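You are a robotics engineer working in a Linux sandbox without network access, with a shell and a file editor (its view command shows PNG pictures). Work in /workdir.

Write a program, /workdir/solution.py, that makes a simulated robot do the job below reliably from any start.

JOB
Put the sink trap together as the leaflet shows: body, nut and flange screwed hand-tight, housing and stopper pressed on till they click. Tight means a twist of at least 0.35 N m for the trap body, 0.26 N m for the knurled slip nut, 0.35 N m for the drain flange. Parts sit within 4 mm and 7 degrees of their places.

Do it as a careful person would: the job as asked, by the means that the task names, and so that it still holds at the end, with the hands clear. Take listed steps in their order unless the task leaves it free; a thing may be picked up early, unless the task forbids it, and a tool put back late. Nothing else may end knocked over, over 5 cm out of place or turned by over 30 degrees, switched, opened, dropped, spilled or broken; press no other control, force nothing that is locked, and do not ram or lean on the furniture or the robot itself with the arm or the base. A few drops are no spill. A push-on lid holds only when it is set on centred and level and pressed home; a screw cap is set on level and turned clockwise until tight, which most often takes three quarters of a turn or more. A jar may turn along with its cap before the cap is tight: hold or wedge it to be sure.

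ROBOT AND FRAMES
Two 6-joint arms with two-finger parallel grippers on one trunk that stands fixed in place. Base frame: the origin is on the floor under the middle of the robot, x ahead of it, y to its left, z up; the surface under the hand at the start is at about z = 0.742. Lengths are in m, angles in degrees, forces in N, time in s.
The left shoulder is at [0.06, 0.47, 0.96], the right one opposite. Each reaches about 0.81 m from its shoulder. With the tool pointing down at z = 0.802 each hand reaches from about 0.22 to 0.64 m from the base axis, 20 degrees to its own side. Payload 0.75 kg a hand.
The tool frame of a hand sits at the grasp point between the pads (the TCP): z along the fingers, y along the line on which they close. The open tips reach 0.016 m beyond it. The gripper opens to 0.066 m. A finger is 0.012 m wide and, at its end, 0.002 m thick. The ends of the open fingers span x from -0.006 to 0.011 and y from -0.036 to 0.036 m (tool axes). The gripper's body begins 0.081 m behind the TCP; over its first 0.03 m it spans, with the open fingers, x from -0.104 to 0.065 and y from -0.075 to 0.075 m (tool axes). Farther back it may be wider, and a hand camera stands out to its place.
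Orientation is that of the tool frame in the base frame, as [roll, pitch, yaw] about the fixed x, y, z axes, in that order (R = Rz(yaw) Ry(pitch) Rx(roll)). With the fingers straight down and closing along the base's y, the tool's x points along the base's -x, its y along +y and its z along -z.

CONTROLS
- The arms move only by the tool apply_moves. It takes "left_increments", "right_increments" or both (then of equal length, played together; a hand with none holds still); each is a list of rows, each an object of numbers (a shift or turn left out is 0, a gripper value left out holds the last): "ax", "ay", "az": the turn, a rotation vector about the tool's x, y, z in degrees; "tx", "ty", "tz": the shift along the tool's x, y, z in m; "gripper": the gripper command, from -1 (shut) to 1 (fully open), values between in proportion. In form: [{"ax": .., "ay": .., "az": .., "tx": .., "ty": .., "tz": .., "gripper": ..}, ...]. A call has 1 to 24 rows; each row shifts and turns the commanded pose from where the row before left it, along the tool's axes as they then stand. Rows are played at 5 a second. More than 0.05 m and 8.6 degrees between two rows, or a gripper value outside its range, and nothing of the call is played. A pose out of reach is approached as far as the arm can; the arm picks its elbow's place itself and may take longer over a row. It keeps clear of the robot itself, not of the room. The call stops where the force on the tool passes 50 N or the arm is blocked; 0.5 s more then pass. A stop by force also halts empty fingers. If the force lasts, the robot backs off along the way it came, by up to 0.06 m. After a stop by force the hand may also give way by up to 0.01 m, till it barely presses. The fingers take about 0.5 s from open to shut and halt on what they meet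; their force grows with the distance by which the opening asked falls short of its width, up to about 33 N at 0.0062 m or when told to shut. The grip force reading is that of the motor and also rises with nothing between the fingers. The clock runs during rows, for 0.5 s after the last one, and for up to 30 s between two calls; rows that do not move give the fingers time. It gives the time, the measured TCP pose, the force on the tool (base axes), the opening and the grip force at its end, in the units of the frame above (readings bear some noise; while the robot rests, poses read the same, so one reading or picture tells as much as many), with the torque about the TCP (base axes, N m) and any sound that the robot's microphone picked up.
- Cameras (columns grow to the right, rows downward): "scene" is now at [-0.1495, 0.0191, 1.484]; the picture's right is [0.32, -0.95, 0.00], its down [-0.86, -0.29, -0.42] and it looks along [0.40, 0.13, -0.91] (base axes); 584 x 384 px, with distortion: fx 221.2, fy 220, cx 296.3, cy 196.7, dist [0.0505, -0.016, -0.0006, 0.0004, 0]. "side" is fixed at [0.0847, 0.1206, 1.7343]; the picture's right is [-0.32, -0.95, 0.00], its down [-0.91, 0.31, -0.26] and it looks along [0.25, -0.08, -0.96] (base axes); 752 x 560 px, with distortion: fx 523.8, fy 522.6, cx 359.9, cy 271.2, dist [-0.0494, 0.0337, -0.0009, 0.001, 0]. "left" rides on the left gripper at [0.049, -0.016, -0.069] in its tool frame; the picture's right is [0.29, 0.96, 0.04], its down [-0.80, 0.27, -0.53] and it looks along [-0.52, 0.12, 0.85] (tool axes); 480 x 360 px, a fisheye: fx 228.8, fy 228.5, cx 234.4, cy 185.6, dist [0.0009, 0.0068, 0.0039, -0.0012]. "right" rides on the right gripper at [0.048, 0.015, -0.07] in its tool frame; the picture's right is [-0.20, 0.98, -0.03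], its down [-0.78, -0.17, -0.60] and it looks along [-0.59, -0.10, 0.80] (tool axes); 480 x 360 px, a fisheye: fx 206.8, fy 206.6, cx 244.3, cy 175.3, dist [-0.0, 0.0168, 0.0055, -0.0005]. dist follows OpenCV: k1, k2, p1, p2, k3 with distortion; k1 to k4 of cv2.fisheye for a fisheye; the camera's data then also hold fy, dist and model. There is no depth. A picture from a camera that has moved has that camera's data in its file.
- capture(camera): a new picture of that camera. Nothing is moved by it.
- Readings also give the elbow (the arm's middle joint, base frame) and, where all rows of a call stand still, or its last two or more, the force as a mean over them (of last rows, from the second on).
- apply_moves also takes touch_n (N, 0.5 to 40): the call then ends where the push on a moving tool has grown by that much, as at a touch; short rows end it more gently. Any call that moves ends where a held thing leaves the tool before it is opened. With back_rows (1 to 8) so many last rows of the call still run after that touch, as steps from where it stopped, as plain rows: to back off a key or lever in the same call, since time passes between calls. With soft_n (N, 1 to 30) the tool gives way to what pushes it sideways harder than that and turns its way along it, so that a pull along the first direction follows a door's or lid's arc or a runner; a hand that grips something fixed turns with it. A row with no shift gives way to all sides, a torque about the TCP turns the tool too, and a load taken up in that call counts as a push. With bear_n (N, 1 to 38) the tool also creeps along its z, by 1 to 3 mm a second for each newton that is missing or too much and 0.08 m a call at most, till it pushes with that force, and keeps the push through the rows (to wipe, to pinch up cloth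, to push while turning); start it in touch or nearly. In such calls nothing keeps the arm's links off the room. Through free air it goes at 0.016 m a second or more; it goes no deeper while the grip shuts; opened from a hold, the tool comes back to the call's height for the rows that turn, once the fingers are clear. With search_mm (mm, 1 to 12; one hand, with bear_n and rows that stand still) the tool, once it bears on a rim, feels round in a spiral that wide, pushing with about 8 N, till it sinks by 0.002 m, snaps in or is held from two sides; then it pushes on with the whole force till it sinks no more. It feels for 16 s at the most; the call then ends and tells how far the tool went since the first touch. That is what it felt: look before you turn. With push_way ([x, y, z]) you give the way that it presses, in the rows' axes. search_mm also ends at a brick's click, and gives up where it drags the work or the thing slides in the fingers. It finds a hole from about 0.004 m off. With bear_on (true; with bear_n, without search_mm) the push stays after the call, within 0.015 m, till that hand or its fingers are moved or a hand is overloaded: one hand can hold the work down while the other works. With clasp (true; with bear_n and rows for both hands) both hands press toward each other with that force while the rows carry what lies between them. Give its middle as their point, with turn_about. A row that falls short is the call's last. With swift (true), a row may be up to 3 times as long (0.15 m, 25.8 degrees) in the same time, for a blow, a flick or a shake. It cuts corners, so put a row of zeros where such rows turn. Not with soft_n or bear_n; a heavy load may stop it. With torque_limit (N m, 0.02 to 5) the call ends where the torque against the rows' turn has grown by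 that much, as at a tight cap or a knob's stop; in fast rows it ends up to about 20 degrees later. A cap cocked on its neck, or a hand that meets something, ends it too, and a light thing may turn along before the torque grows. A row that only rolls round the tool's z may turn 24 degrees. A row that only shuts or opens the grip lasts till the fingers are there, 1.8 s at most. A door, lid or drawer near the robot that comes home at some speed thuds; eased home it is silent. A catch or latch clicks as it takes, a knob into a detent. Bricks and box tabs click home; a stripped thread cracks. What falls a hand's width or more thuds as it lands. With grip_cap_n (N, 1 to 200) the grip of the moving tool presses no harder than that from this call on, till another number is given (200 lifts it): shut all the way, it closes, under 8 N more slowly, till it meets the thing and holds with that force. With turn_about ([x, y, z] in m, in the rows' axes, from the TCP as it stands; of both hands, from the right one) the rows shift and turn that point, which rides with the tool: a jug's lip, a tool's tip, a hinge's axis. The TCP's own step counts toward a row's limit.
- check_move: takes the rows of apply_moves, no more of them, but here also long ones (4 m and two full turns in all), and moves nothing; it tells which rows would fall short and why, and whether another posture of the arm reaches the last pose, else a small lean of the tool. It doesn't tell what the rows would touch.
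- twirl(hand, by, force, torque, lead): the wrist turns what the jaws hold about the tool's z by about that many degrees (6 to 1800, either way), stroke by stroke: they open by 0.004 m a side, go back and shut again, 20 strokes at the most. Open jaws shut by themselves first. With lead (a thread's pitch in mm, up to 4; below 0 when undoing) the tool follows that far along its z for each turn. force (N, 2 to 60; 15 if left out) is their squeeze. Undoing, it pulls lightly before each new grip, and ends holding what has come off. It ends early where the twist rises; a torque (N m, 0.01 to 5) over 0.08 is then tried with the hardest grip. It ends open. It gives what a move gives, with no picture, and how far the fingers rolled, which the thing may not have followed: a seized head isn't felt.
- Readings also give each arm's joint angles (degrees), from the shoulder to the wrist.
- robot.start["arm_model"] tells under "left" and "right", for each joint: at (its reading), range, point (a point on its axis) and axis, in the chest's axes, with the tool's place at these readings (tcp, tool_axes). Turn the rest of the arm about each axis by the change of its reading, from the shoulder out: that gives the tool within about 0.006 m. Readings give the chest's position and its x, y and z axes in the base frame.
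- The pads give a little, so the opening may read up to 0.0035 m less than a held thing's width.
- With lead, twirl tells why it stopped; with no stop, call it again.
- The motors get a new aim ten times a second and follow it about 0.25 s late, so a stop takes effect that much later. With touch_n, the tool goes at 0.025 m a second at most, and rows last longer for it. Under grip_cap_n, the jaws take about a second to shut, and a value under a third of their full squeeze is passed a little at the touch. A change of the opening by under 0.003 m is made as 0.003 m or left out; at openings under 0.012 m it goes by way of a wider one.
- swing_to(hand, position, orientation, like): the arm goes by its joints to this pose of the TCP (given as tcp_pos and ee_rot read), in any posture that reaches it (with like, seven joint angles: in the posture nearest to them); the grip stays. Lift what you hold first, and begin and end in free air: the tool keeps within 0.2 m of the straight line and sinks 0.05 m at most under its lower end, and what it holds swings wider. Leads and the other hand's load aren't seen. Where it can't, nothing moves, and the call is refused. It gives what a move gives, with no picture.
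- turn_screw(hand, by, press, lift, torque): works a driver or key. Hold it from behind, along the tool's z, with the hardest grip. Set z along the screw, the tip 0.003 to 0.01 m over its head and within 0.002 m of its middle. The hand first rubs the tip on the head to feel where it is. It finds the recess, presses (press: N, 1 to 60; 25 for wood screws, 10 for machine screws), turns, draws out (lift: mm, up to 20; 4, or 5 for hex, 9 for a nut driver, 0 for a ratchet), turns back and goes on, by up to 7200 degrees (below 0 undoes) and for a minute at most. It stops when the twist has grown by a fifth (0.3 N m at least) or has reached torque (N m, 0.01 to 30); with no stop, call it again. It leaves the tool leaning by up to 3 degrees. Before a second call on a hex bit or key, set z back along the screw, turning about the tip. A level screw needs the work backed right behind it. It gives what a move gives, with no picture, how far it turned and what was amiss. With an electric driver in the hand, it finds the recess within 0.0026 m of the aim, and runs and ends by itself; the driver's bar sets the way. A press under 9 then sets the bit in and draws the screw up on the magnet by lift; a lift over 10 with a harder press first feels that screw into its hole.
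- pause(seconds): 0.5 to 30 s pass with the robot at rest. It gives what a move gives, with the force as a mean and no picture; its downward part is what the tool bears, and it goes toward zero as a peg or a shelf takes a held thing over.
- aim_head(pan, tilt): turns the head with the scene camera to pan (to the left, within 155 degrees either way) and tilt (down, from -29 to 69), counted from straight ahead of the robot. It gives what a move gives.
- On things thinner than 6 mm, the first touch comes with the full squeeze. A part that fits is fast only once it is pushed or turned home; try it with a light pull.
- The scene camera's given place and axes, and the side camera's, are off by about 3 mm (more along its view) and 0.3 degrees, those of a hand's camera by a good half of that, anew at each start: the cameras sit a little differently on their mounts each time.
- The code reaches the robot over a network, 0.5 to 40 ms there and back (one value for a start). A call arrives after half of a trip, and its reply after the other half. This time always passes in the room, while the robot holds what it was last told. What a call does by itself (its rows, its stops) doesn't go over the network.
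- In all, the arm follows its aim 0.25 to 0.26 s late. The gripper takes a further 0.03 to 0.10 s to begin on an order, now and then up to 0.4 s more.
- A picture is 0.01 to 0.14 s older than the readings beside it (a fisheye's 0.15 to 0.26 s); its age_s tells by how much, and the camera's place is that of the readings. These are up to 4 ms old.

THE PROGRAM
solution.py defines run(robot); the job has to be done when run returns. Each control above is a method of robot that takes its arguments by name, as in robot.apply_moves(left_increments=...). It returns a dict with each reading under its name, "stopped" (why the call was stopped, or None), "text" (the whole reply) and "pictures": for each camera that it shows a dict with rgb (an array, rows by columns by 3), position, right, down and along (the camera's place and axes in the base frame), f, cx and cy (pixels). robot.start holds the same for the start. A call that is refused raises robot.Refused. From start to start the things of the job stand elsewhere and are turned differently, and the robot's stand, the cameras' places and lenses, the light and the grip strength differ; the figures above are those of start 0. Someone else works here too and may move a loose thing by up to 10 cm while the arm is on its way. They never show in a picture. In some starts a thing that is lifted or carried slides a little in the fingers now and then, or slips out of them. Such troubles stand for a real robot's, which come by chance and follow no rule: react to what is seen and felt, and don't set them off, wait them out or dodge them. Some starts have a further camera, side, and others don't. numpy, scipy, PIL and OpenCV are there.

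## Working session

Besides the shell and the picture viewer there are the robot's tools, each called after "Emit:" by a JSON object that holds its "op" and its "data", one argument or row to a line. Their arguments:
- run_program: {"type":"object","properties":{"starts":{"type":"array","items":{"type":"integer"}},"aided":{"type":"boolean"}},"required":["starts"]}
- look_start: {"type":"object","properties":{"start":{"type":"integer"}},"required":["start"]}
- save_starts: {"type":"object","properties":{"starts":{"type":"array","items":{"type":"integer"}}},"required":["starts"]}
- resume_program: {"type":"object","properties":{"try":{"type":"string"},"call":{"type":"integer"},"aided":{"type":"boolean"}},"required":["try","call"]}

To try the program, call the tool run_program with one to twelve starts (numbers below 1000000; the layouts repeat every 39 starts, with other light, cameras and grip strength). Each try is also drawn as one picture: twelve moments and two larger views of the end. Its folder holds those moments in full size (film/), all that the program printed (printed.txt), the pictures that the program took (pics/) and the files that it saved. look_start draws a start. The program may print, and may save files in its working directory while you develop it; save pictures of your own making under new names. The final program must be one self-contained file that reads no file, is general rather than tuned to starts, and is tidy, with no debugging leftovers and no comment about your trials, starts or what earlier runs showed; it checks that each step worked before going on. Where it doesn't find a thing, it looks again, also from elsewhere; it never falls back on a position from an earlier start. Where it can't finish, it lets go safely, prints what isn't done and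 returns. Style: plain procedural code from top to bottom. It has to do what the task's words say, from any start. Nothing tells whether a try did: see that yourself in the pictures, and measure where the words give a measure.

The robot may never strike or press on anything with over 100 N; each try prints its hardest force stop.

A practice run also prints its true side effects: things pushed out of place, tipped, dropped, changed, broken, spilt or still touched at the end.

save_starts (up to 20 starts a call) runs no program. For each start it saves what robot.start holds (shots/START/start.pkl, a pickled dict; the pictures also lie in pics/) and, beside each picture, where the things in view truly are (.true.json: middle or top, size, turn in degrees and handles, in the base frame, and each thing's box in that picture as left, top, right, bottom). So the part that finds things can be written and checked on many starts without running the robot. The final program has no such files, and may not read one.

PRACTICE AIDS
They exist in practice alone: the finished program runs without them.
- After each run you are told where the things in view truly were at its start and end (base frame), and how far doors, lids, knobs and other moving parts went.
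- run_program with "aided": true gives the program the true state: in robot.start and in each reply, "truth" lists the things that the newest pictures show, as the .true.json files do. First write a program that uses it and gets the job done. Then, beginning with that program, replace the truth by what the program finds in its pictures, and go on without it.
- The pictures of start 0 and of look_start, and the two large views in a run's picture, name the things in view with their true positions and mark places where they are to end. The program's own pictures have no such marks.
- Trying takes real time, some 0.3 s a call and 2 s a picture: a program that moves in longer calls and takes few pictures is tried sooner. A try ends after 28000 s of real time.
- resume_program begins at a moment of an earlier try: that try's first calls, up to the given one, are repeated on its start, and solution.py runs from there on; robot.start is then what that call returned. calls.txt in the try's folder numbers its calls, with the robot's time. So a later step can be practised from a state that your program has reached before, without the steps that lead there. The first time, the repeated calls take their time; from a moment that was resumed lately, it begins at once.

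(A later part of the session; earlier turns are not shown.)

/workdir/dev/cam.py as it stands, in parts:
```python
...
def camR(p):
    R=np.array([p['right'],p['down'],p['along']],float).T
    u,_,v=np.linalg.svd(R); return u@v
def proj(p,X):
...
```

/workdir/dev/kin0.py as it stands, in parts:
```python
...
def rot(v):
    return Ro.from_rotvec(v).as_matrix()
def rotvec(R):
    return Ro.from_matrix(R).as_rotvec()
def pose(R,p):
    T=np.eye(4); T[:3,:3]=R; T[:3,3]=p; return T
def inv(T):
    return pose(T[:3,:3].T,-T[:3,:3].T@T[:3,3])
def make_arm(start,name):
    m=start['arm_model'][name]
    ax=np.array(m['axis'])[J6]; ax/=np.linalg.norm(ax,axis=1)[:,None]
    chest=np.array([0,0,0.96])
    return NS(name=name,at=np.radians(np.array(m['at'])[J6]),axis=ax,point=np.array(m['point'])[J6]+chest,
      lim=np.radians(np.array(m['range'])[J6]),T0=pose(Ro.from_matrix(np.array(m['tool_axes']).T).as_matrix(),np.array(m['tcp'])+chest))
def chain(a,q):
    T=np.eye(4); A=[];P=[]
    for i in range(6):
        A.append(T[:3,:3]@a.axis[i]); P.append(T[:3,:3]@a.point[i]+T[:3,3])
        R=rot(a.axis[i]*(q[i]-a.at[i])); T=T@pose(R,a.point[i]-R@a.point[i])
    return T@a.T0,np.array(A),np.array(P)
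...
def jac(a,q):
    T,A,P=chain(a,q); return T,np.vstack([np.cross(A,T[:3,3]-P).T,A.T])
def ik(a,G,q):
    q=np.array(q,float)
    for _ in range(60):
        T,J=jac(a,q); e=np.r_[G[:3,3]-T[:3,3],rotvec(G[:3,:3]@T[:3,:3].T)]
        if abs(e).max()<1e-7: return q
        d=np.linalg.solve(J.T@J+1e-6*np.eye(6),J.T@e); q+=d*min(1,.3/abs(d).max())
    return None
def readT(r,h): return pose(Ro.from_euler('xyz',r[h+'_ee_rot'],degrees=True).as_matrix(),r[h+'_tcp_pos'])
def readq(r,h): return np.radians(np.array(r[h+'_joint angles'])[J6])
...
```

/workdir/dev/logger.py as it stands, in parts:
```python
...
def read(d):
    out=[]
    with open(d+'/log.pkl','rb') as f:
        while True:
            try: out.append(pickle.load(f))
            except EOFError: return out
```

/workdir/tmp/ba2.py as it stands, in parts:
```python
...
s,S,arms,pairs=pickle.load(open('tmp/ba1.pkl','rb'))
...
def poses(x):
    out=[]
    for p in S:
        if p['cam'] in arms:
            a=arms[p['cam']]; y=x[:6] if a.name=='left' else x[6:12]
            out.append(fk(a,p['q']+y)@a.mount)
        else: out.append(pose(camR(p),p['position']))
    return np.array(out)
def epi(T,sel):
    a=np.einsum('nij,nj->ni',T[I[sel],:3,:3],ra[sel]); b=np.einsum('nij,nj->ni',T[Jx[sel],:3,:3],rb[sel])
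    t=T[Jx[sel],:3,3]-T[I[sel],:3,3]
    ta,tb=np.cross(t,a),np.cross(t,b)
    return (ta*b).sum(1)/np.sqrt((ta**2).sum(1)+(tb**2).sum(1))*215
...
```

```bash
cd /workdir && cat > dev/ba.py <<'E'
import numpy as np, scipy.sparse as sp
from scipy.sparse.csgraph import connected_components
from kin0 import *
def skew(v):
    return np.cross(np.eye(3),v[...,None,:])
def tracks(S,pairs):
    off=np.cumsum([0]+[len(p['uv']) for p in S]); N=off[-1]
    a,b=off[pairs[:,0]]+pairs[:,1],off[pairs[:,2]]+pairs[:,3]
    n,lab=connected_components(sp.coo_matrix((np.ones(len(a)),(a,b)),(N,N)),directed=False)
    cam=np.repeat(np.arange(len(S)),np.diff(off)); ray=np.vstack([p['ray'] for p in S]); sz=np.concatenate([p['sz'] for p in S])
    keep=(np.bincount(lab)[lab]>=4)&(sz<8)
    return cam[keep],np.unique(lab[keep],return_inverse=True)[1],ray[keep]
def triang(T,cam,pt,ray):
    d=np.einsum('nij,nj->ni',T[cam,:3,:3],ray); o=T[cam,:3,3]; P=np.eye(3)-d[:,:,None]*d[:,None,:]; w=np.ones(len(d)); n=pt.max()+1
    for _ in range(8):
        A=np.zeros((n,3,3)); b=np.zeros((n,3)); np.add.at(A,pt,P*w[:,None,None]); np.add.at(b,pt,np.einsum('nij,nj->ni',P,o)*w[:,None])
        X=np.linalg.solve(A+1e-12*np.eye(3),b[...,None])[...,0]; v=X[pt]-o; r=np.linalg.norm(v,axis=1); e=np.linalg.norm(v/r[:,None]-d,axis=1)*215
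        w=1/(1+e*e)
    ev=np.linalg.eigvalsh(A)
    return X,e,np.sqrt(ev[:,0]/ev[:,2]),r
def ba(T,X,cam,pt,ray,prior,iters=15,c=.4):
    T0=T.copy();T=T.copy();X=X.copy(); n,m=len(T),len(X)
    for it in range(iters):
        d=np.einsum('nij,nj->ni',T[cam,:3,:3],ray); v=X[pt]-T[cam,:3,3]; r=np.linalg.norm(v,axis=1); u=v/r[:,None]
        e=(u-d)*215; en=np.linalg.norm(e,axis=1); w=1/np.sqrt(1+(en/c)**2)/.25
        Jp=(np.eye(3)-u[:,:,None]*u[:,None,:])/r[:,None,None]*215*w[:,None,None]
        Jc=np.concatenate([-Jp,skew(d)*215*w[:,None,None]],2); k=len(cam)
        A=sp.bsr_matrix((Jc,cam,np.arange(k+1)),shape=(3*k,6*n)).tocsr(); B=sp.bsr_matrix((Jp,pt,np.arange(k+1)),shape=(3*k,3*m)).tocsr()
        V=np.zeros((m,3,3)); np.add.at(V,pt,Jp.transpose(0,2,1)@Jp); Vi=sp.bsr_matrix((np.linalg.inv(V+np.eye(3)*10),np.arange(m),np.arange(m+1))).tocsr()
        res=(e*w[:,None]).ravel(); W=A.T@B; WV=W@Vi
        dev=np.array([np.r_[T[i,:3,3]-T0[i,:3,3],rotvec(T[i,:3,:3]@T0[i,:3,:3].T)] for i in range(n)]).ravel()
        H=(A.T@A-WV@W.T).toarray()+np.diag(1/prior.ravel()**2); g=A.T@res-WV@(B.T@res)+dev/prior.ravel()**2
        dx=-np.linalg.solve(H,g); X-=(Vi@(B.T@res+W.T@dx)).reshape(-1,3); dx=dx.reshape(-1,6)
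        T[:,:3,3]+=dx[:,:3]; T[:,:3,:3]=Ro.from_rotvec(dx[:,3:]).as_matrix()@T[:,:3,:3]
    Hc=(A.T@A).toarray()
    return T,X,en,np.array([Hc[6*i:6*i+6,6*i:6*i+6] for i in range(n)])
E
cat > tmp/ba3.py <<'E'
exec(open('tmp/ba2.py').read().split('T=poses(np.zeros')[0])
from ba import *
x,T=pickle.load(open('tmp/ba2.pkl','rb'))
e=abs(epi(T,np.arange(len(pairs))))
cam,pt,ray=tracks(S,pairs[e<2]); X,e,ang,r=triang(T,cam,pt,ray)
ok=(e<4)&(ang[pt]>.03)&(r>.04); ok&=np.bincount(pt,ok)[pt]>=4
cam,ray=cam[ok],ray[ok]; u,pt=np.unique(pt[ok],return_inverse=True); X=X[u]
print(len(X),len(cam),np.median(e[ok]))
T2,X,en,Hc=ba(T,X,cam,pt,ray,np.tile([.004]*3+[.015]*3,(len(T),1)))
print(np.percentile(en,[25,50,75,90]))
pickle.dump((T2,X,Hc),open('tmp/ba3.pkl','wb'))
for i,p in enumerate(S):
    if p['cam'] in arms:
        a=arms[p['cam']]; q=ik(a,T2[i]@inv(a.mount),p['q'])
        d=T2[i]@inv(a.mount); d0=T[i]@inv(a.mount)
        if a.name=='left': print(p['n'],'%3d'%((cam==i)&(en<.7)).sum(),np.degrees(p['q']).round().astype(int),'off',np.degrees(q-p['q']),'err',np.degrees(p['q']-p['cmd']),(d[:3,3]-d0[:3,3])*1e3)
E
time python3 tmp/ba3.py
```

```text
1205 17637 0.6660132138915003
[ 0.13  0.27  0.66  1.72]
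11 142 [ 58  30  68 -28  91  48] off [-0.63  0.27 -0.60  0.47  1.57  1.21] err [ 0.25  0.36  0.92  0.51 -0.18 -0.06] [ 1.10  2.12  2.23]
13  14 [ 33  23  86 -13  66 159] off [-0.28  0.86 -0.84  0.42  1.86  1.43] err [ 0.05  1.80  0.19  0.16 -0.06 -0.35] [-0.83 -0.12 -1.23]
15  36 [ 48  22  95   1  68  68] off [-0.50  0.33 -0.22  0.40  1.52  1.34] err [-0.24  1.50  0.18  0.11 -0.14 -0.04] [-0.79  2.44  0.19]
17  86 [ 61  30  72 -28  84 139] off [-0.31  0.59 -0.99  0.41  1.97  1.47] err [-0.17  0.05  1.27  0.49 -0.39 -0.31] [-0.42  0.17  1.84]
19 153 [ 58  10  94 -20  56  29] off [-0.62  0.50 -0.68  0.65  1.54  1.17] err [ 0.12  1.50  0.40 -0.12 -0.09  0.23] [ 1.05  1.39  0.67]
21 149 [ 29  43  52  14  82 -14] off [-0.35  1.10 -1.55  0.24  2.14  1.75] err [-0.22  0.27  1.11  0.04 -0.22  0.06] [ 1.01  0.10  0.07]
23 144 [ 45  52  44  16  70  13] off [-0.23  1.13 -1.58  0.23  1.95  1.89] err [ 0.10  0.25  1.42  0.00 -0.26 -0.58] [ 0.32 -1.32 -0.29]
25  30 [  37   13   86    9   77 -139] off [-0.06  0.30 -0.01  0.22  1.09  1.78] err [ 0.03  1.70  0.28  0.16 -0.30  0.16] [-2.33 -0.24 -1.05]
28  58 [ 36  39  69   0  61  52] off [-0.49  0.40 -0.31  0.60  1.42  1.30] err [-0.02  0.54  0.62  0.19  0.33 -0.23] [-0.45  1.34  0.27]
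30  86 [ 34  52  43  24  69 -54] off [-0.13  1.31 -2.19  0.04  2.36  2.40] err [ 0.13  0.11  1.47 -0.38 -0.28  0.45] [ 0.29 -2.06  0.89]
32 232 [ 44  46  52  29  59  27] off [-0.27  1.00 -1.33  0.23  1.88  1.71] err [-0.06  2.17  0.49 -0.27 -0.07 -0.12] [ 0.23 -0.94 -0.28]
34 198 [ 46  45  52  29  59  27] off [-0.29  1.19 -1.72  0.23  2.13  2.06] err [ 0.02  2.11  0.57 -0.19  0.29  0.09] [ 0.56 -1.26 -0.02]
44 241 [ 43  45  52  29  59  27] off [-0.29  1.01 -1.35  0.05  2.19  1.94] err [-0.15  1.99  0.35 -0.02  0.22  0.16] [-0.15  0.01 -0.83]
46 252 [ 44  45  52  29  59  27] off [-0.27  1.02 -1.38  0.22  1.91  1.92] err [-0.04  2.02  0.52 -0.03  0.06  0.10] [ 0.36 -0.94 -0.17]
48 205 [ 44  46  52  29  59  27] off [-0.29  0.96 -1.17  0.28  1.75  1.79] err [-0.04  0.42  0.52  0.02  0.06  0.08] [ 0.33 -0.74 -0.57]
58 245 [ 44  44  52  29  59  27] off [-0.27  0.97 -1.20  0.27  1.76  1.83] err [-0.05  2.29  0.45 -0.13 -0.01  0.29] [ 0.25 -0.89 -0.51]
60 234 [ 44  44  52  29  58  27] off [-0.30  1.04 -1.42  0.24  1.92  1.94] err [-0.03  1.09  0.62 -0.01 -0.21  0.30] [ 0.61 -0.88 -0.06]
62 234 [ 44  44  54  29  59  27] off [-0.31  1.00 -1.30  0.27  1.87  1.85] err [-0.01  1.08  0.43 -0.05 -0.06  0.09] [ 0.54 -0.72 -0.25]
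72 239 [ 44  44  52  29  58  27] off [-0.29  1.05 -1.44  0.22  1.92  1.92] err [-0.02  1.02  1.61 -0.19 -0.57  0.15] [ 0.61 -0.91 -0.07]
74 223 [ 44  44  52  29  59  27] off [-0.29  1.07 -1.42  0.22  1.90  1.90] err [-0.03  1.05  0.43 -0.16 -0.00 -0.02] [ 0.60 -0.92 -0.37]
76 224 [ 44  44  52  31  59  27] off [-0.26  1.05 -1.39  0.18  1.84  1.96] err [-0.04  1.05  0.47 -0.31  0.08 -0.10] [ 0.53 -1.06 -0.32]
86 230 [ 44  44  52  28  59  27] off [-0.28  0.98 -1.21  0.25  1.76  1.83] err [-0.03  1.07  0.53 -0.10 -0.01  0.06] [ 0.40 -0.81 -0.58]
88 237 [ 44  44  52  29  59  27] off [-0.26  1.08 -1.52  0.18  1.99  2.05] err [-0.04  1.10  0.51 -0.13  0.00  0.02] [ 0.39 -1.14 -0.07]
90 223 [ 44  44  52  29  60  27] off [-0.26  0.95 -1.14  0.45  1.43  1.55] err [-0.05  1.09  0.54 -0.07 -0.11  0.06] [ 0.64 -1.76 -0.04]
100 245 [ 44  44  52  29  58  27] off [-0.25  0.98 -1.20  0.25  1.76  1.89] err [-0.06  1.09  0.47 -0.22  0.57  0.21] [ 0.11 -0.99 -0.63]
102 241 [ 44  44  52  29  58  27] off [-0.28  0.94 -1.19  0.27  1.79  1.83] err [-0.04  1.12  0.49 -0.22 -0.08  0.21] [ 0.27 -0.74 -0.31]
104 222 [ 44  44  52  29  58  29] off [-0.31  1.06 -1.44  0.26  1.94  1.91] err [-0.02  1.06  0.91 -0.01 -0.50 -0.43] [ 0.68 -0.82 -0.21]
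114 236 [ 44  44  52  29  59  26] off [-0.32  1.00 -1.33  0.29  1.91  1.83] err [-0.03  1.10  0.59 -0.22 -0.02  0.20] [ 0.56 -0.64 -0.16]
116 234 [ 44  44  52  29  59  27] off [-0.28  1.00 -1.29  0.26  1.83  1.89] err [-0.04  1.07  0.64 -0.21  0.17  0.22] [ 0.39 -0.87 -0.38]
118 181 [ 51  24  83 -17  51  21] off [-0.57  0.64 -0.89  0.72  1.64  1.14] err [-0.14  2.05  0.00  0.16  0.16  0.21] [ 1.24  0.78  0.73]
120 161 [ 47  60  18 -20  87  36] off [-0.40  0.74 -0.71  0.39  1.65  1.54] err [ 0.08 -0.48  2.83  0.26 -1.07  0.01] [ 0.20  0.89 -1.23]
122  64 [ 40  27  83 -11  86  20] off [-0.60  0.37 -0.29  0.35  1.39  1.33] err [-0.06  1.98 -0.04 -0.02 -0.10 -0.01] [-0.04  2.49  0.12]
124  38 [31 31 66 -4 77 45] off [-0.46  0.22  0.04  0.38  1.10  1.50] err [ 0.04  0.49  0.67 -0.19  0.14 -0.19] [-0.77  1.69 -0.16]
126  21 [  41   46   48    6   88 -109] off [-0.47  0.94 -1.16  0.75  2.02  1.39] err [-0.16  0.11  1.49 -0.12 -0.72  0.04] [-0.14  0.08 -0.20]
128 177 [ 58  27  81 -17  54  34] off [-0.51  0.66 -1.01  0.69  1.83  1.23] err [-0.20  1.98  0.05  0.25  0.16 -0.30] [ 0.99  0.42  1.08]
130  12 [ 43  54  38  21  87 -87] off [-0.23  0.98 -1.20  0.49  1.75  1.78] err [ 0.07  0.23  1.21 -0.32 -0.47 -0.00] [-0.62 -1.38 -0.47]
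132  40 [ 42  24  77  27  96  25] off [-0.32  0.57 -0.68  0.21  1.92  1.64] err [ 0.05  1.88  0.02 -0.23 -0.28 -0.27] [-0.74  1.24  0.72]
134  17 [ 39  24  90 -11  90 -33] off [ 0.17  0.48 -0.26 -0.24  1.40  2.49] err [ 0.18  0.32 -0.12  0.30  0.01  0.40] [-1.83 -0.16 -0.30]
136  34 [ 43  60  23 -20 112  82] off [-0.22  0.31 -0.15  0.03  1.50  1.80] err [-0.12 -0.03  1.67  0.36 -0.65  0.02] [-0.65  0.65  1.07]
138 115 [  56   13  105   11   26  114] off [-0.29  0.40 -0.34  0.78  1.46  1.29] err [-0.15  1.77 -0.21  0.08  0.38  0.01] [-1.56  0.79  0.07]
140 196 [64 56 15 -1 77 80] off [-0.37 -0.83  2.31  0.42 -0.06  1.64] err [-0.04  1.23 -0.77  0.22  0.90  0.57] [ 0.11  0.45 -0.30]
142  53 [ 49  20  81 -22  84  56] off [-0.53  0.33 -0.25  0.29  1.35  1.51] err [ 0.11  1.95 -0.20  0.43 -0.01 -0.00] [ 0.12  2.38  0.09]
144  35 [  44   46   48   25  101   28] off [-0.27  0.62 -0.65  0.30  1.70  1.75] err [ 0.13  0.03  1.29 -0.33 -0.45  0.21] [-0.76  0.28  0.21]
146 167 [ 37  36  74  12  41  37] off [-0.44  0.63 -0.67  0.71  1.64  1.25] err [-0.15  2.40 -0.35  0.67  0.64 -0.35] [-0.02  0.53  0.01]
148 152 [ 48  46  46  22  58  13] off [-0.30  1.35 -2.10 -0.01  2.46  2.35] err [ 0.12  0.37  1.03 -0.03 -0.32 -0.05] [ 1.09 -0.72 -0.09]
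150  49 [ 50  28  92 -21  64 114] off [-0.47  0.12 -0.02  0.46  1.24  1.39] err [-0.18  1.70 -0.01  0.53 -0.29 -0.41] [-1.12  2.23  0.75]
153 159 [ 63  18 120  28 -38  19] off [-0.62  0.40 -0.69 -0.28  1.98  2.13] err [-0.10  1.80 -0.12  0.31  0.14  0.03] [ 1.26  0.88  1.18]
155 194 [ 57  37 108  27 -51  -4] off [-0.45  0.24 -0.74  0.14  2.20  1.79] err [ 0.06  0.31  0.96  0.09  0.10  0.18] [ 0.82 -0.08  2.32]
157  82 [ 47  56  62 -12 -30 -14] off [-0.25  0.75 -1.85 -0.47  2.72  2.65] err [-0.01  0.31  1.16  0.07 -0.05 -0.08] [ 1.09 -2.63  3.75]
159 122 [ 51  34 112 -22 -45  -3] off [-0.08  0.51 -1.23  0.20  2.22  2.13] err [-0.12  1.89 -0.03  0.12  0.44 -0.26] [ 0.13 -2.82  2.42]
161 200 [ 38  24 110  19 -34   3] off [-0.59  0.26 -0.78 -0.34  2.28  2.15] err [-0.10  1.94  0.78 -0.06  0.10 -0.11] [ 0.75  1.04  2.32]
163 209 [ 55  24 113   6 -38  -4] off [-0.33  0.43 -1.00  0.17  2.14  1.85] err [ 0.21  1.82 -0.10  0.82  0.24 -0.48] [ 0.53 -0.78  2.24]
165 228 [ 47  39  87  -2 -33  12] off [-0.33  0.56 -1.25 -0.12  2.26  2.17] err [-0.18  0.36  0.90 -0.65  0.15  0.21] [ 0.97 -1.24  2.71]
167 171 [ 52  45  89  14 -38  19] off [-0.46  0.60 -1.12 -0.12  2.09  2.02] err [-0.07  0.39  0.09 -0.26  0.36 -0.11] [ 1.61 -0.73  1.86]/workdir/dev/ba.py:20: RuntimeWarning: invalid value encountered in sqrt
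  return X,e,np.sqrt(ev[:,0]/ev[:,2]),r

real	0m3.191s
user	0m3.222s
sys	0m0.164s
```

```bash
cd /workdir && cat > tmp/ba4.py <<'E'
exec(open('tmp/ba2.py').read().split('T=poses(np.zeros')[0])
from ba import *
T,_,_=pickle.load(open('tmp/ba3.pkl','rb'))
e=abs(epi(T,np.arange(len(pairs))))
cam,pt,ray=tracks(S,pairs[e<1]); X,e,ang,r=triang(T,cam,pt,ray)
ok=(e<1.5)&(ang[pt]>.03)&(r>.04); ok&=np.bincount(pt,ok)[pt]>=4
ok&=(np.bincount(pt,ok*e)/np.maximum(1,np.bincount(pt,ok)))[pt]<.4
cam,ray=cam[ok],ray[ok]; u,pt=np.unique(pt[ok],return_inverse=True); X0=X[u]
print(len(X0),len(cam))
d=np.radians
groups=dict(off=[d(3)]*6,mount=[.002]*3+[d(.2)]*3,grav=[d(1)]*5,gain=[.01]*6,sin=[d(.3)]*12,link=[.003]*3,base=[.002]*3+[d(.3)]*3,back=[.2]*6)
sl={};k=0
for g,v in groups.items(): sl[g]=slice(k,k+len(v)); k+=len(v)
NP=k
def campose(p,y):
    a=arms[p['cam']]; q=p['q']; T,A,P=chain(a,q)
    m=[(P[1]*.3+P[2]*.7,.8,2),(P[2]*.5+P[4]*.5,.75,3),(P[4]*.5+T[:3,3]*.5-T[:3,0]*.02,.8,6)]
    tau=np.array([sum(A[j]@np.cross(c-P[j],[0,0,-9.8*w]) for c,w,n in m if j<n) for j in range(6)])
    dq=y[sl['off']]+np.r_[0,y[sl['grav']]]*tau/np.array([1,6,3,.8,.8,.2])+y[sl['gain']]*(q-a.at)+y[sl['sin']][:6]*np.sin(q)+y[sl['sin']][6:]*np.cos(q)+y[sl['back']]*(q-p['cmd'])
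    T,A,P=chain(a,q+dq); l=y[sl['link']]
    T[:3,3]+=l[0]*(P[2]-P[1])/.3+l[1]*(P[4]-P[2])/.3+l[2]*A[1]
    b=y[sl['base']]; B=pose(rot(b[3:]),b[:3]+P[0]-rot(b[3:])@P[0]); m=y[sl['mount']]
    return B@T@a.mount@pose(rot(m[3:]),m[:3])
def allposes(x):
    out=[]
    for i,p in enumerate(S):
        if p['cam'] in arms: out.append(campose(p,x[:NP] if p['cam']=='left' else x[NP:2*NP]))
        else:
            m=x[2*NP:2*NP+6] if p['cam']=='scene' else x[2*NP+6:]
            out.append(pose(camR(p),p['position'])@pose(rot(m[3:]),m[:3]))
    return np.array(out)
x0=np.zeros(2*NP+12); xx,_=pickle.load(open('tmp/ba2.pkl','rb')); x0[:6]=xx[:6]; x0[NP:NP+6]=xx[6:]
T0=allposes(x0); B0=np.zeros((len(S)*6,len(x0)))
for k in range(len(x0)):
    x=x0.copy(); x[k]+=1e-5; T1=allposes(x)
    B0[:,k]=np.c_[T1[:,:3,3]-T0[:,:3,3],rotvec(T1[:,:3,:3]@T0[:,:3,:3].transpose(0,2,1))].ravel()/1e-5
def fit(use,noise):
    pri=np.concatenate([np.array(v)*(1 if g in use else 1e-4) for g,v in groups.items()]); pri=np.r_[pri,pri,([.003]*3+[d(.3)]*3)*2]
    Bn=sp.block_diag([jac(arms[p['cam']],p['q'])[1] if p['cam'] in arms else np.eye(6)*.1 for p in S]).toarray()
    pri=np.r_[pri,np.full(Bn.shape[1],d(noise))]; Bm=np.c_[B0,Bn]; xs=np.r_[x0,np.zeros(Bn.shape[1])]; x=xs.copy(); X=X0.copy(); n,m=len(S),len(X)
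    for it in range(14):
        dx=(Bm@(x-xs)).reshape(-1,6); T=T0.copy(); T[:,:3,3]+=dx[:,:3]; T[:,:3,:3]=Ro.from_rotvec(dx[:,3:]).as_matrix()@T[:,:3,:3]
        dd=np.einsum('nij,nj->ni',T[cam,:3,:3],ray); v=X[pt]-T[cam,:3,3]; r=np.linalg.norm(v,axis=1); u=v/r[:,None]
        e=(u-dd)*215; en=np.linalg.norm(e,axis=1); w=1/np.sqrt(1+(en/.4)**2)/.2
        Jp=(np.eye(3)-u[:,:,None]*u[:,None,:])/r[:,None,None]*215*w[:,None,None]
        Jc=np.concatenate([-Jp,skew(dd)*215*w[:,None,None]],2); k=len(cam)
        A=sp.bsr_matrix((Jc,cam,np.arange(k+1)),shape=(3*k,6*n)).tocsr(); B=sp.bsr_matrix((Jp,pt,np.arange(k+1)),shape=(3*k,3*m)).tocsr()
        V=np.zeros((m,3,3)); np.add.at(V,pt,Jp.transpose(0,2,1)@Jp); Vi=sp.bsr_matrix((np.linalg.inv(V+np.eye(3)*10),np.arange(m),np.arange(m+1))).tocsr()
        res=(e*w[:,None]).ravel(); W=A.T@B; WV=W@Vi
        H=Bm.T@(A.T@A-WV@W.T).toarray()@Bm+np.diag(1/pri**2); g=Bm.T@(A.T@res-WV@(B.T@res))+x/pri**2
        dx=-np.linalg.solve(H,g); x+=dx; X-=(Vi@(B.T@res+W.T@(Bm@dx))).reshape(-1,3)
    cost=(4*np.log(1+(en/.4)**2)).sum()+((x/pri)**2).sum(); ev=cost+np.linalg.slogdet(H*pri*pri[:,None])[1]
    print(use,noise,np.percentile(en,[50,90]).round(3).tolist(),'cost %.0f evid %.0f'%(cost,ev))
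    return x,np.sqrt(np.diag(np.linalg.inv(H))),T,X
base=['off','mount']
for ex in([],['grav'],['grav','gain'],['grav','sin'],['grav','link'],['grav','base'],['grav','back']): fit(base+ex,.03)
for nz in(.001,.015,.06,.1): fit(base+['grav'],nz)
for use in (list(groups),base+['grav']):
  x,sd,T,X=fit(use,.03)
  for g in use:
    k=np.where(np.isin(groups[g],[.002,.003]),1e3,57.3) if g not in('gain','back') else 100
    print(g,x[sl[g]]*k,x[NP:][sl[g]]*k,'+-',sd[sl[g]]*k)
print(x[2*NP:2*NP+12]*np.array(([1e3]*3+[57.3]*3)*2))
pickle.dump((T,X),open('tmp/ba4.pkl','wb'))
E
time python3 tmp/ba4.py 2>&1 | grep -v -i warn
```

```text
  return X,e,np.sqrt(ev[:,0]/ev[:,2]),r
620 10335
['off', 'mount'] 0.03 [0.175, 0.497] cost 14892 evid 16316
['off', 'mount', 'grav'] 0.03 [0.177, 0.497] cost 14838 evid 16328
['off', 'mount', 'grav', 'gain'] 0.03 [0.176, 0.497] cost 14786 evid 16342
['off', 'mount', 'grav', 'sin'] 0.03 [0.176, 0.494] cost 14738 evid 16303
['off', 'mount', 'grav', 'link'] 0.03 [0.175, 0.495] cost 14783 evid 16303
['off', 'mount', 'grav', 'base'] 0.03 [0.174, 0.493] cost 14731 evid 16246
['off', 'mount', 'grav', 'back'] 0.03 [0.176, 0.496] cost 14819 evid 16361
['off', 'mount', 'grav'] 0.001 [0.233, 0.787] cost 23936 evid 24360
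['off', 'mount', 'grav'] 0.015 [0.182, 0.505] cost 15622 evid 16720
['off', 'mount', 'grav'] 0.06 [0.174, 0.491] cost 14389 evid 16373
['off', 'mount', 'grav'] 0.1 [0.172, 0.484] cost 14170 evid 16583
['off', 'mount', 'grav', 'gain', 'sin', 'link', 'base', 'back'] 0.03 [0.174, 0.492] cost 14620 evid 16316
off [-0.28  0.01 -0.31 -0.18  1.55  1.75] [ 1.45  0.03 -0.13 -3.86  0.91  3.91] +- [ 0.40  0.28  0.20  0.14  0.15  0.20]
mount [ 1.00  0.42  2.45  0.09 -0.01 -0.03] [ 0.45  1.51  2.30  0.04  0.07  0.07] +- [ 0.20  0.25  0.22  0.02  0.11  0.17]
grav [ 0.27  0.18  0.11  0.13 -0.03] [ 0.50 -0.40 -0.11  0.10  0.01] +- [ 0.16  0.17  0.05  0.09  0.05]
gain [-0.05 -0.25 -0.37  0.01  0.09  0.05] [ 0.02 -0.51 -0.15 -0.01  0.41 -0.11] +- [ 0.47  0.51  0.37  0.45  0.25  0.04]
sin [ 0.01 -0.04 -0.16 -0.00 -0.02 -0.08  0.03 -0.07 -0.45  0.36 -0.14  0.06] [-0.15  0.07 -0.04  0.00 -0.08  0.13 -0.15  0.14 -0.25 -0.03  0.13 -0.05] +- [ 0.26  0.25  0.12  0.27  0.13  0.04  0.26  0.23  0.22  0.15  0.11  0.02]
link [-0.06 -0.69 -0.08] [-1.26 -1.54  1.61] +- [ 0.73  0.68  0.32]
base [ 2.16 -1.25  0.17 -0.06 -0.06  0.00] [ 3.60  1.75  0.83 -0.26 -0.20  0.01] +- [ 1.47  1.43  1.42  0.08  0.12  0.30]
back [ 2.41  1.18  4.78  2.42  2.52  7.88] [ 2.63 -0.21 -2.18 -0.82 -0.90  1.03] +- [ 4.55  0.92  1.72  2.89  2.67  2.98]
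['off', 'mount', 'grav'] 0.03 [0.177, 0.497] cost 14838 evid 16328
off [-0.27  0.30 -0.23  0.25  1.46  1.82] [ 1.37  1.04 -0.52 -3.90  0.70  3.93] +- [ 0.01  0.07  0.09  0.02  0.02  0.20]
mount [ 0.89  0.33  2.62  0.10  0.01 -0.01] [ 0.57  0.96  2.77  0.01  0.06  0.06] +- [ 0.20  0.08  0.11  0.01  0.11  0.17]
grav [ 0.11 -0.10  0.15  0.02 -0.03] [-0.03 -0.18 -0.03 -0.02  0.04] +- [ 0.04  0.07  0.02  0.03  0.03]
[ 0.56  3.40  9.18 -0.24 -0.08 -0.13 -0.34  1.93 -2.54 -0.23 -0.08 -0.04]
real	0m21.019s
user	0m35.210s
sys	0m0.176s
```

```bash
cd /workdir && cat > tmp/ba5.py <<'E'
src=open('tmp/ba4.py').read().split("base=['off'")[0]
a,b=src.split('d=np.radians\n')
exec(a); d=np.radians
for p in S:
    if p['cam'] in arms:
        p['qc']=p['q']; p['qt']=ik(arms[p['cam']],p['T'],p['q']); p['qj']=readq(p['reading'],p['cam'])
for wc,wt,wj in((1,0,0),(0,1,0),(0,0,1),(.5,.5,0),(.34,.33,.33)):
    for p in S:
        if p['cam'] in arms: p['q']=wc*p['qc']+wt*p['qt']+wj*p['qj']
    exec(b); print(wc,wt,wj)
    for nz in(.001,.01,.03): fit(['off','mount','grav','base','link'],nz)
E
time python3 tmp/ba5.py 2>&1 | grep -v -i warn
```

```text
  return X,e,np.sqrt(ev[:,0]/ev[:,2]),r
620 10335
1 0 0
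['off', 'mount', 'grav', 'base', 'link'] 0.001 [0.228, 0.765] cost 23472 evid 23963
['off', 'mount', 'grav', 'base', 'link'] 0.01 [0.186, 0.508] cost 16137 evid 17114
['off', 'mount', 'grav', 'base', 'link'] 0.03 [0.175, 0.493] cost 14721 evid 16262
0 1 0
['off', 'mount', 'grav', 'base', 'link'] 0.001 [0.248, 0.8] cost 24788 evid 25278
['off', 'mount', 'grav', 'base', 'link'] 0.01 [0.188, 0.511] cost 16465 evid 17440
['off', 'mount', 'grav', 'base', 'link'] 0.03 [0.177, 0.493] cost 14884 evid 16424
0 0 1
['off', 'mount', 'grav', 'base', 'link'] 0.001 [0.324, 0.919] cost 32533 evid 33016
['off', 'mount', 'grav', 'base', 'link'] 0.01 [0.187, 0.515] cost 17155 evid 18130
['off', 'mount', 'grav', 'base', 'link'] 0.03 [0.176, 0.493] cost 14893 evid 16433
0.5 0.5 0
['off', 'mount', 'grav', 'base', 'link'] 0.001 [0.227, 0.776] cost 23334 evid 23826
['off', 'mount', 'grav', 'base', 'link'] 0.01 [0.186, 0.508] cost 16144 evid 17121
['off', 'mount', 'grav', 'base', 'link'] 0.03 [0.175, 0.491] cost 14748 evid 16289
0.34 0.33 0.33
['off', 'mount', 'grav', 'base', 'link'] 0.001 [0.23, 0.764] cost 23751 evid 24243
['off', 'mount', 'grav', 'base', 'link'] 0.01 [0.185, 0.509] cost 16139 evid 17116
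['off', 'mount', 'grav', 'base', 'link'] 0.03 [0.175, 0.491] cost 14728 evid 16269
real	0m44.533s
user	1m2.269s
sys	0m0.136s
```

```bash
cd /workdir && cat > tmp/leaf.py <<'E'
import sys; sys.path.insert(0,'dev')
from cam import *; from kin0 import *
s,S,arms,pairs=pickle.load(open('tmp/ba1.pkl','rb')); T,X=pickle.load(open('tmp/ba4.pkl','rb'))
L=X[(X[:,0]>.66)&(X[:,0]<.9)&(abs(X[:,1]+.058)<.22)&(X[:,2]>.75)&(X[:,2]<1.02)]
for _ in range(4):
    c=L.mean(0); n=np.linalg.svd(L-c)[2][2]; e=(L-c)@n; L=L[abs(e)<2.5*e.std()]
n*=np.sign(n[2]); u=np.cross([0,0,1],n); u/=np.linalg.norm(u); v=np.cross(u,n)
a,b=np.meshgrid(np.arange(-.24,.24,.00027),np.arange(-.17,.19,.00027)); P=c+a[...,None]*u+b[...,None]*v
acc=0;W=0
for p,t in zip(S,T):
    if p['cam'] not in arms or p['q'][4]>0: continue
    st=np.max([cv2.imread(q['file']).min(2) for q in S if q['cam']==p['cam']][::3],0) if 0 else None
    im=cv2.imread(p['file']); Xc=(P-t[:3,3])@t[:3,:3]; uv=proj(p,Xc).astype('f4')
    dark=(cv2.GaussianBlur(im[...,2].astype('f4')-im[...,0]*.9,(0,0),2)<20).astype('u1'); dark=cv2.dilate(cv2.morphologyEx(dark,cv2.MORPH_OPEN,np.ones((11,11))),np.ones((25,25)))
    w=cv2.remap(1-dark,uv,None,0)*(.2/np.linalg.norm(Xc,axis=2))**10
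    acc=acc+cv2.remap(im,uv,None,cv2.INTER_CUBIC)*w[...,None]; W=W+w
cv2.imwrite('tmp/m.png',acc/(W[...,None]+1e-9))
E
python3 tmp/leaf.py
```

```text
[ WARN:0@3.864] global loadsave.cpp:1063 imwrite_ Unsupported depth image for selected encoder is fallbacked to CV_8U.
```

View /workdir/tmp/m.png

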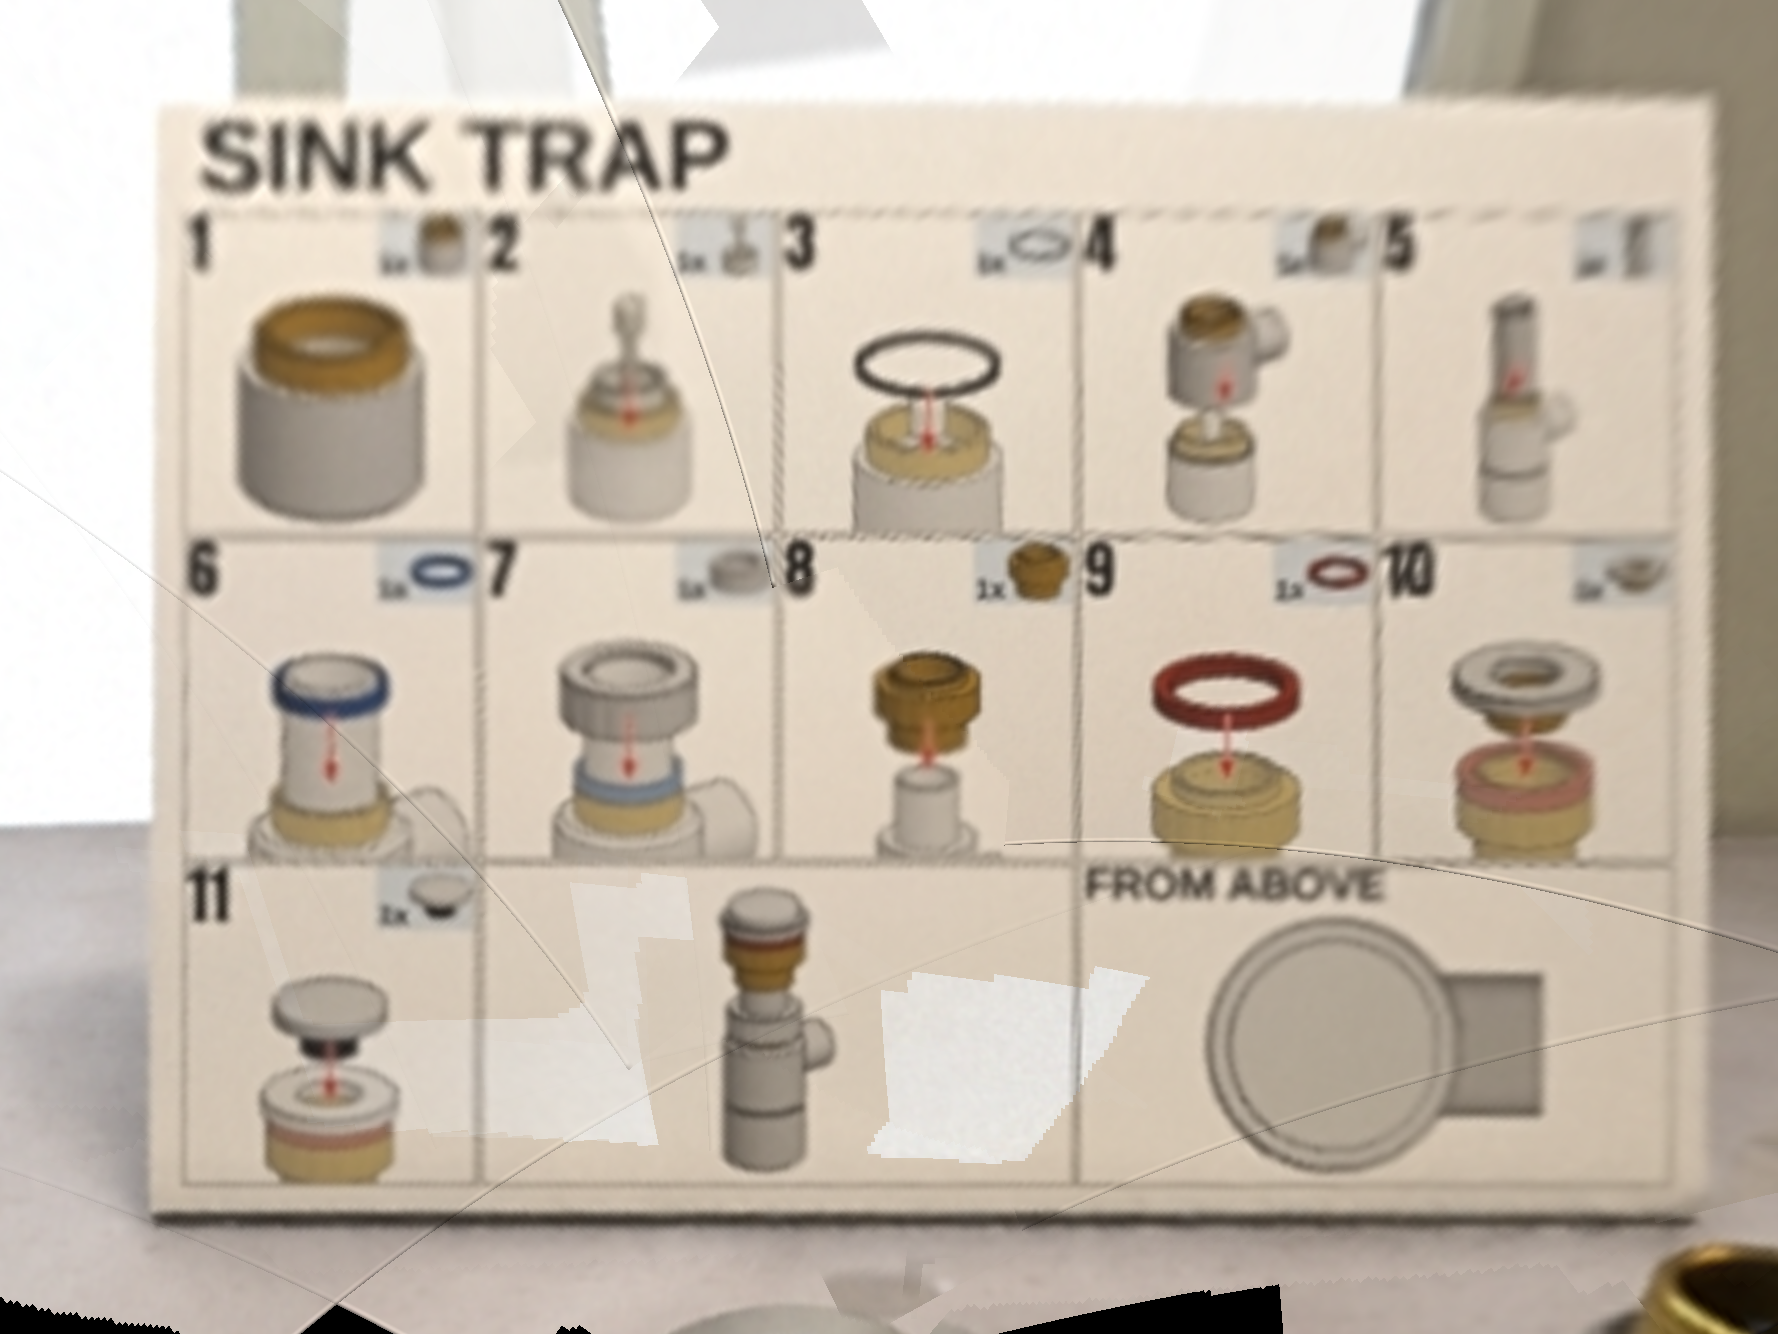

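```bash
cd /workdir && cat > tmp/a2.py <<'E'
import sys; sys.path.insert(0,'dev')
from kin0 import *; from logger import read
np.set_printoptions(precision=3,suppress=True,linewidth=220,sign=' ',floatmode='fixed')
L=read('runs/005_start1'); s=L[0][3]
arms={h:make_arm(s,h) for h in('left','right')}
for h in arms:
    prev=None;D=[]
    for n,name,kw,r in L:
        if 'left_tcp_pos' in r: last=r
        if name=='note:at' and kw['h']==h:
            a=arms[h]; q=ik(a,readT(last,h),readq(last,h)); T,A,P=chain(a,q)
            u=np.cross(A[1],[0,0,1])
            if prev is not None: D.append(np.r_[np.degrees(kw['cmd']-prev),np.degrees(q-kw['cmd']),(P[2]-P[1])@u,(P[4]-P[2])@u,(T[:3,3]-P[4])@u,np.degrees(q[2])])
            prev=kw['cmd']
    D=np.array(D); D=D[D[:,15]>35]
    for j in range(6):
        m=abs(D[:,j])>3; sg=np.sign(D[m,j]); e=D[m,6+j]
        lev={1:D[m,12]*1.6+D[m,13]+D[m,14]*.35,2:D[m,13]+D[m,14]*.35}.get(j,D[m,14])
        A=np.c_[np.ones(m.sum()),lev,sg,sg*lev]; c=np.linalg.lstsq(A,e,rcond=None)[0]; c2=np.linalg.lstsq(A[:,1:3],e,rcond=None)[0]
        print(h,j,m.sum(),c,(A@c-e).std().round(3),c2,(A[:,1:3]@c2-e).std().round(3),lev.min().round(2),lev.max().round(2))
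import pickle
for i in range(4):
  s=pickle.load(open(f'shots/{i}/start.pkl','rb'))
  for h in('left','right'):
    m=s['arm_model'][h]; P=np.array(m['point']); e=P[3]-P[1]
    print(np.array([np.linalg.norm(e),np.linalg.norm(P[5]-P[3]),np.linalg.norm(m['tcp']-P[5])])*1e3,np.degrees(np.arctan2(np.hypot(*e[:2]),e[2]))-m['at'][1],P[1],s['chest position'])
E
python3 tmp/a2.py
```

```text
left 0 28 [-0.017 -0.258 -0.056  0.441] 0.133 [-0.368 -0.023] 0.138 -0.08 0.2
left 1 30 [ 0.480  1.095  0.011 -1.399] 0.135 [ 1.715 -0.911] 0.161 0.5 0.78
left 2 32 [-0.116  2.336 -0.584  0.275] 0.237 [ 1.936 -0.507] 0.238 0.23 0.33
left 3 31 [ 0.120 -0.670 -0.246  0.692] 0.238 [-0.079 -0.193] 0.252 -0.08 0.2
left 4 30 [-0.133  1.469 -0.195  0.348] 0.178 [ 0.637 -0.186] 0.194 -0.08 0.2
left 5 33 [-0.084  0.255 -0.208  0.939] 0.179 [-0.223 -0.143] 0.199 -0.08 0.2
right 0 31 [-0.007 -0.167 -0.073  0.541] 0.112 [-0.221 -0.040] 0.122 -0.12 0.2
right 1 29 [ 0.145  1.812 -0.056 -1.293] 0.128 [ 1.950 -0.814] 0.165 0.41 0.76
right 2 31 [-0.080  1.542 -0.626  0.813] 0.201 [ 1.251 -0.394] 0.202 0.24 0.33
right 3 32 [ 0.098  0.207 -0.147  0.278] 0.248 [ 0.665 -0.127] 0.253 -0.12 0.2
right 4 32 [-0.047  1.416 -0.167 -0.219] 0.161 [ 1.155 -0.182] 0.163 -0.12 0.2
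right 5 34 [ 0.019 -0.563 -0.233  0.132] 0.241 [-0.485 -0.224] 0.241 -0.12 0.2
[ 305.899  299.982  199.727] 11.2264667508464 [ 0.060  0.470  0.000] [0.0001, 0.0001, 0.9601]
[ 305.828  300.008  199.728] 11.232192248998835 [ 0.060 -0.470  0.000] [0.0001, 0.0001, 0.9601]
[ 305.856  299.983  199.829] 11.221381192790467 [ 0.060  0.470  0.000] [0.0001, 0.0, 0.96]
[ 305.858  299.924  199.723] 11.239623775396744 [ 0.060 -0.470  0.000] [0.0001, 0.0, 0.96]
[ 305.812  300.046  199.738] 11.23002000340498 [ 0.060  0.470  0.000] [0.0002, 0.0001, 0.96]
[ 305.893  299.973  199.824] 11.23020001164673 [ 0.060 -0.470  0.000] [0.0002, 0.0001, 0.96]
[ 305.860  299.963  199.717] 11.218199300238865 [ 0.060  0.470  0.000] [0.0001, -0.0001, 0.9599]
[ 305.847  300.041  199.729] 11.227737971381547 [ 0.060 -0.470  0.000] [0.0001, -0.0001, 0.9599]
```

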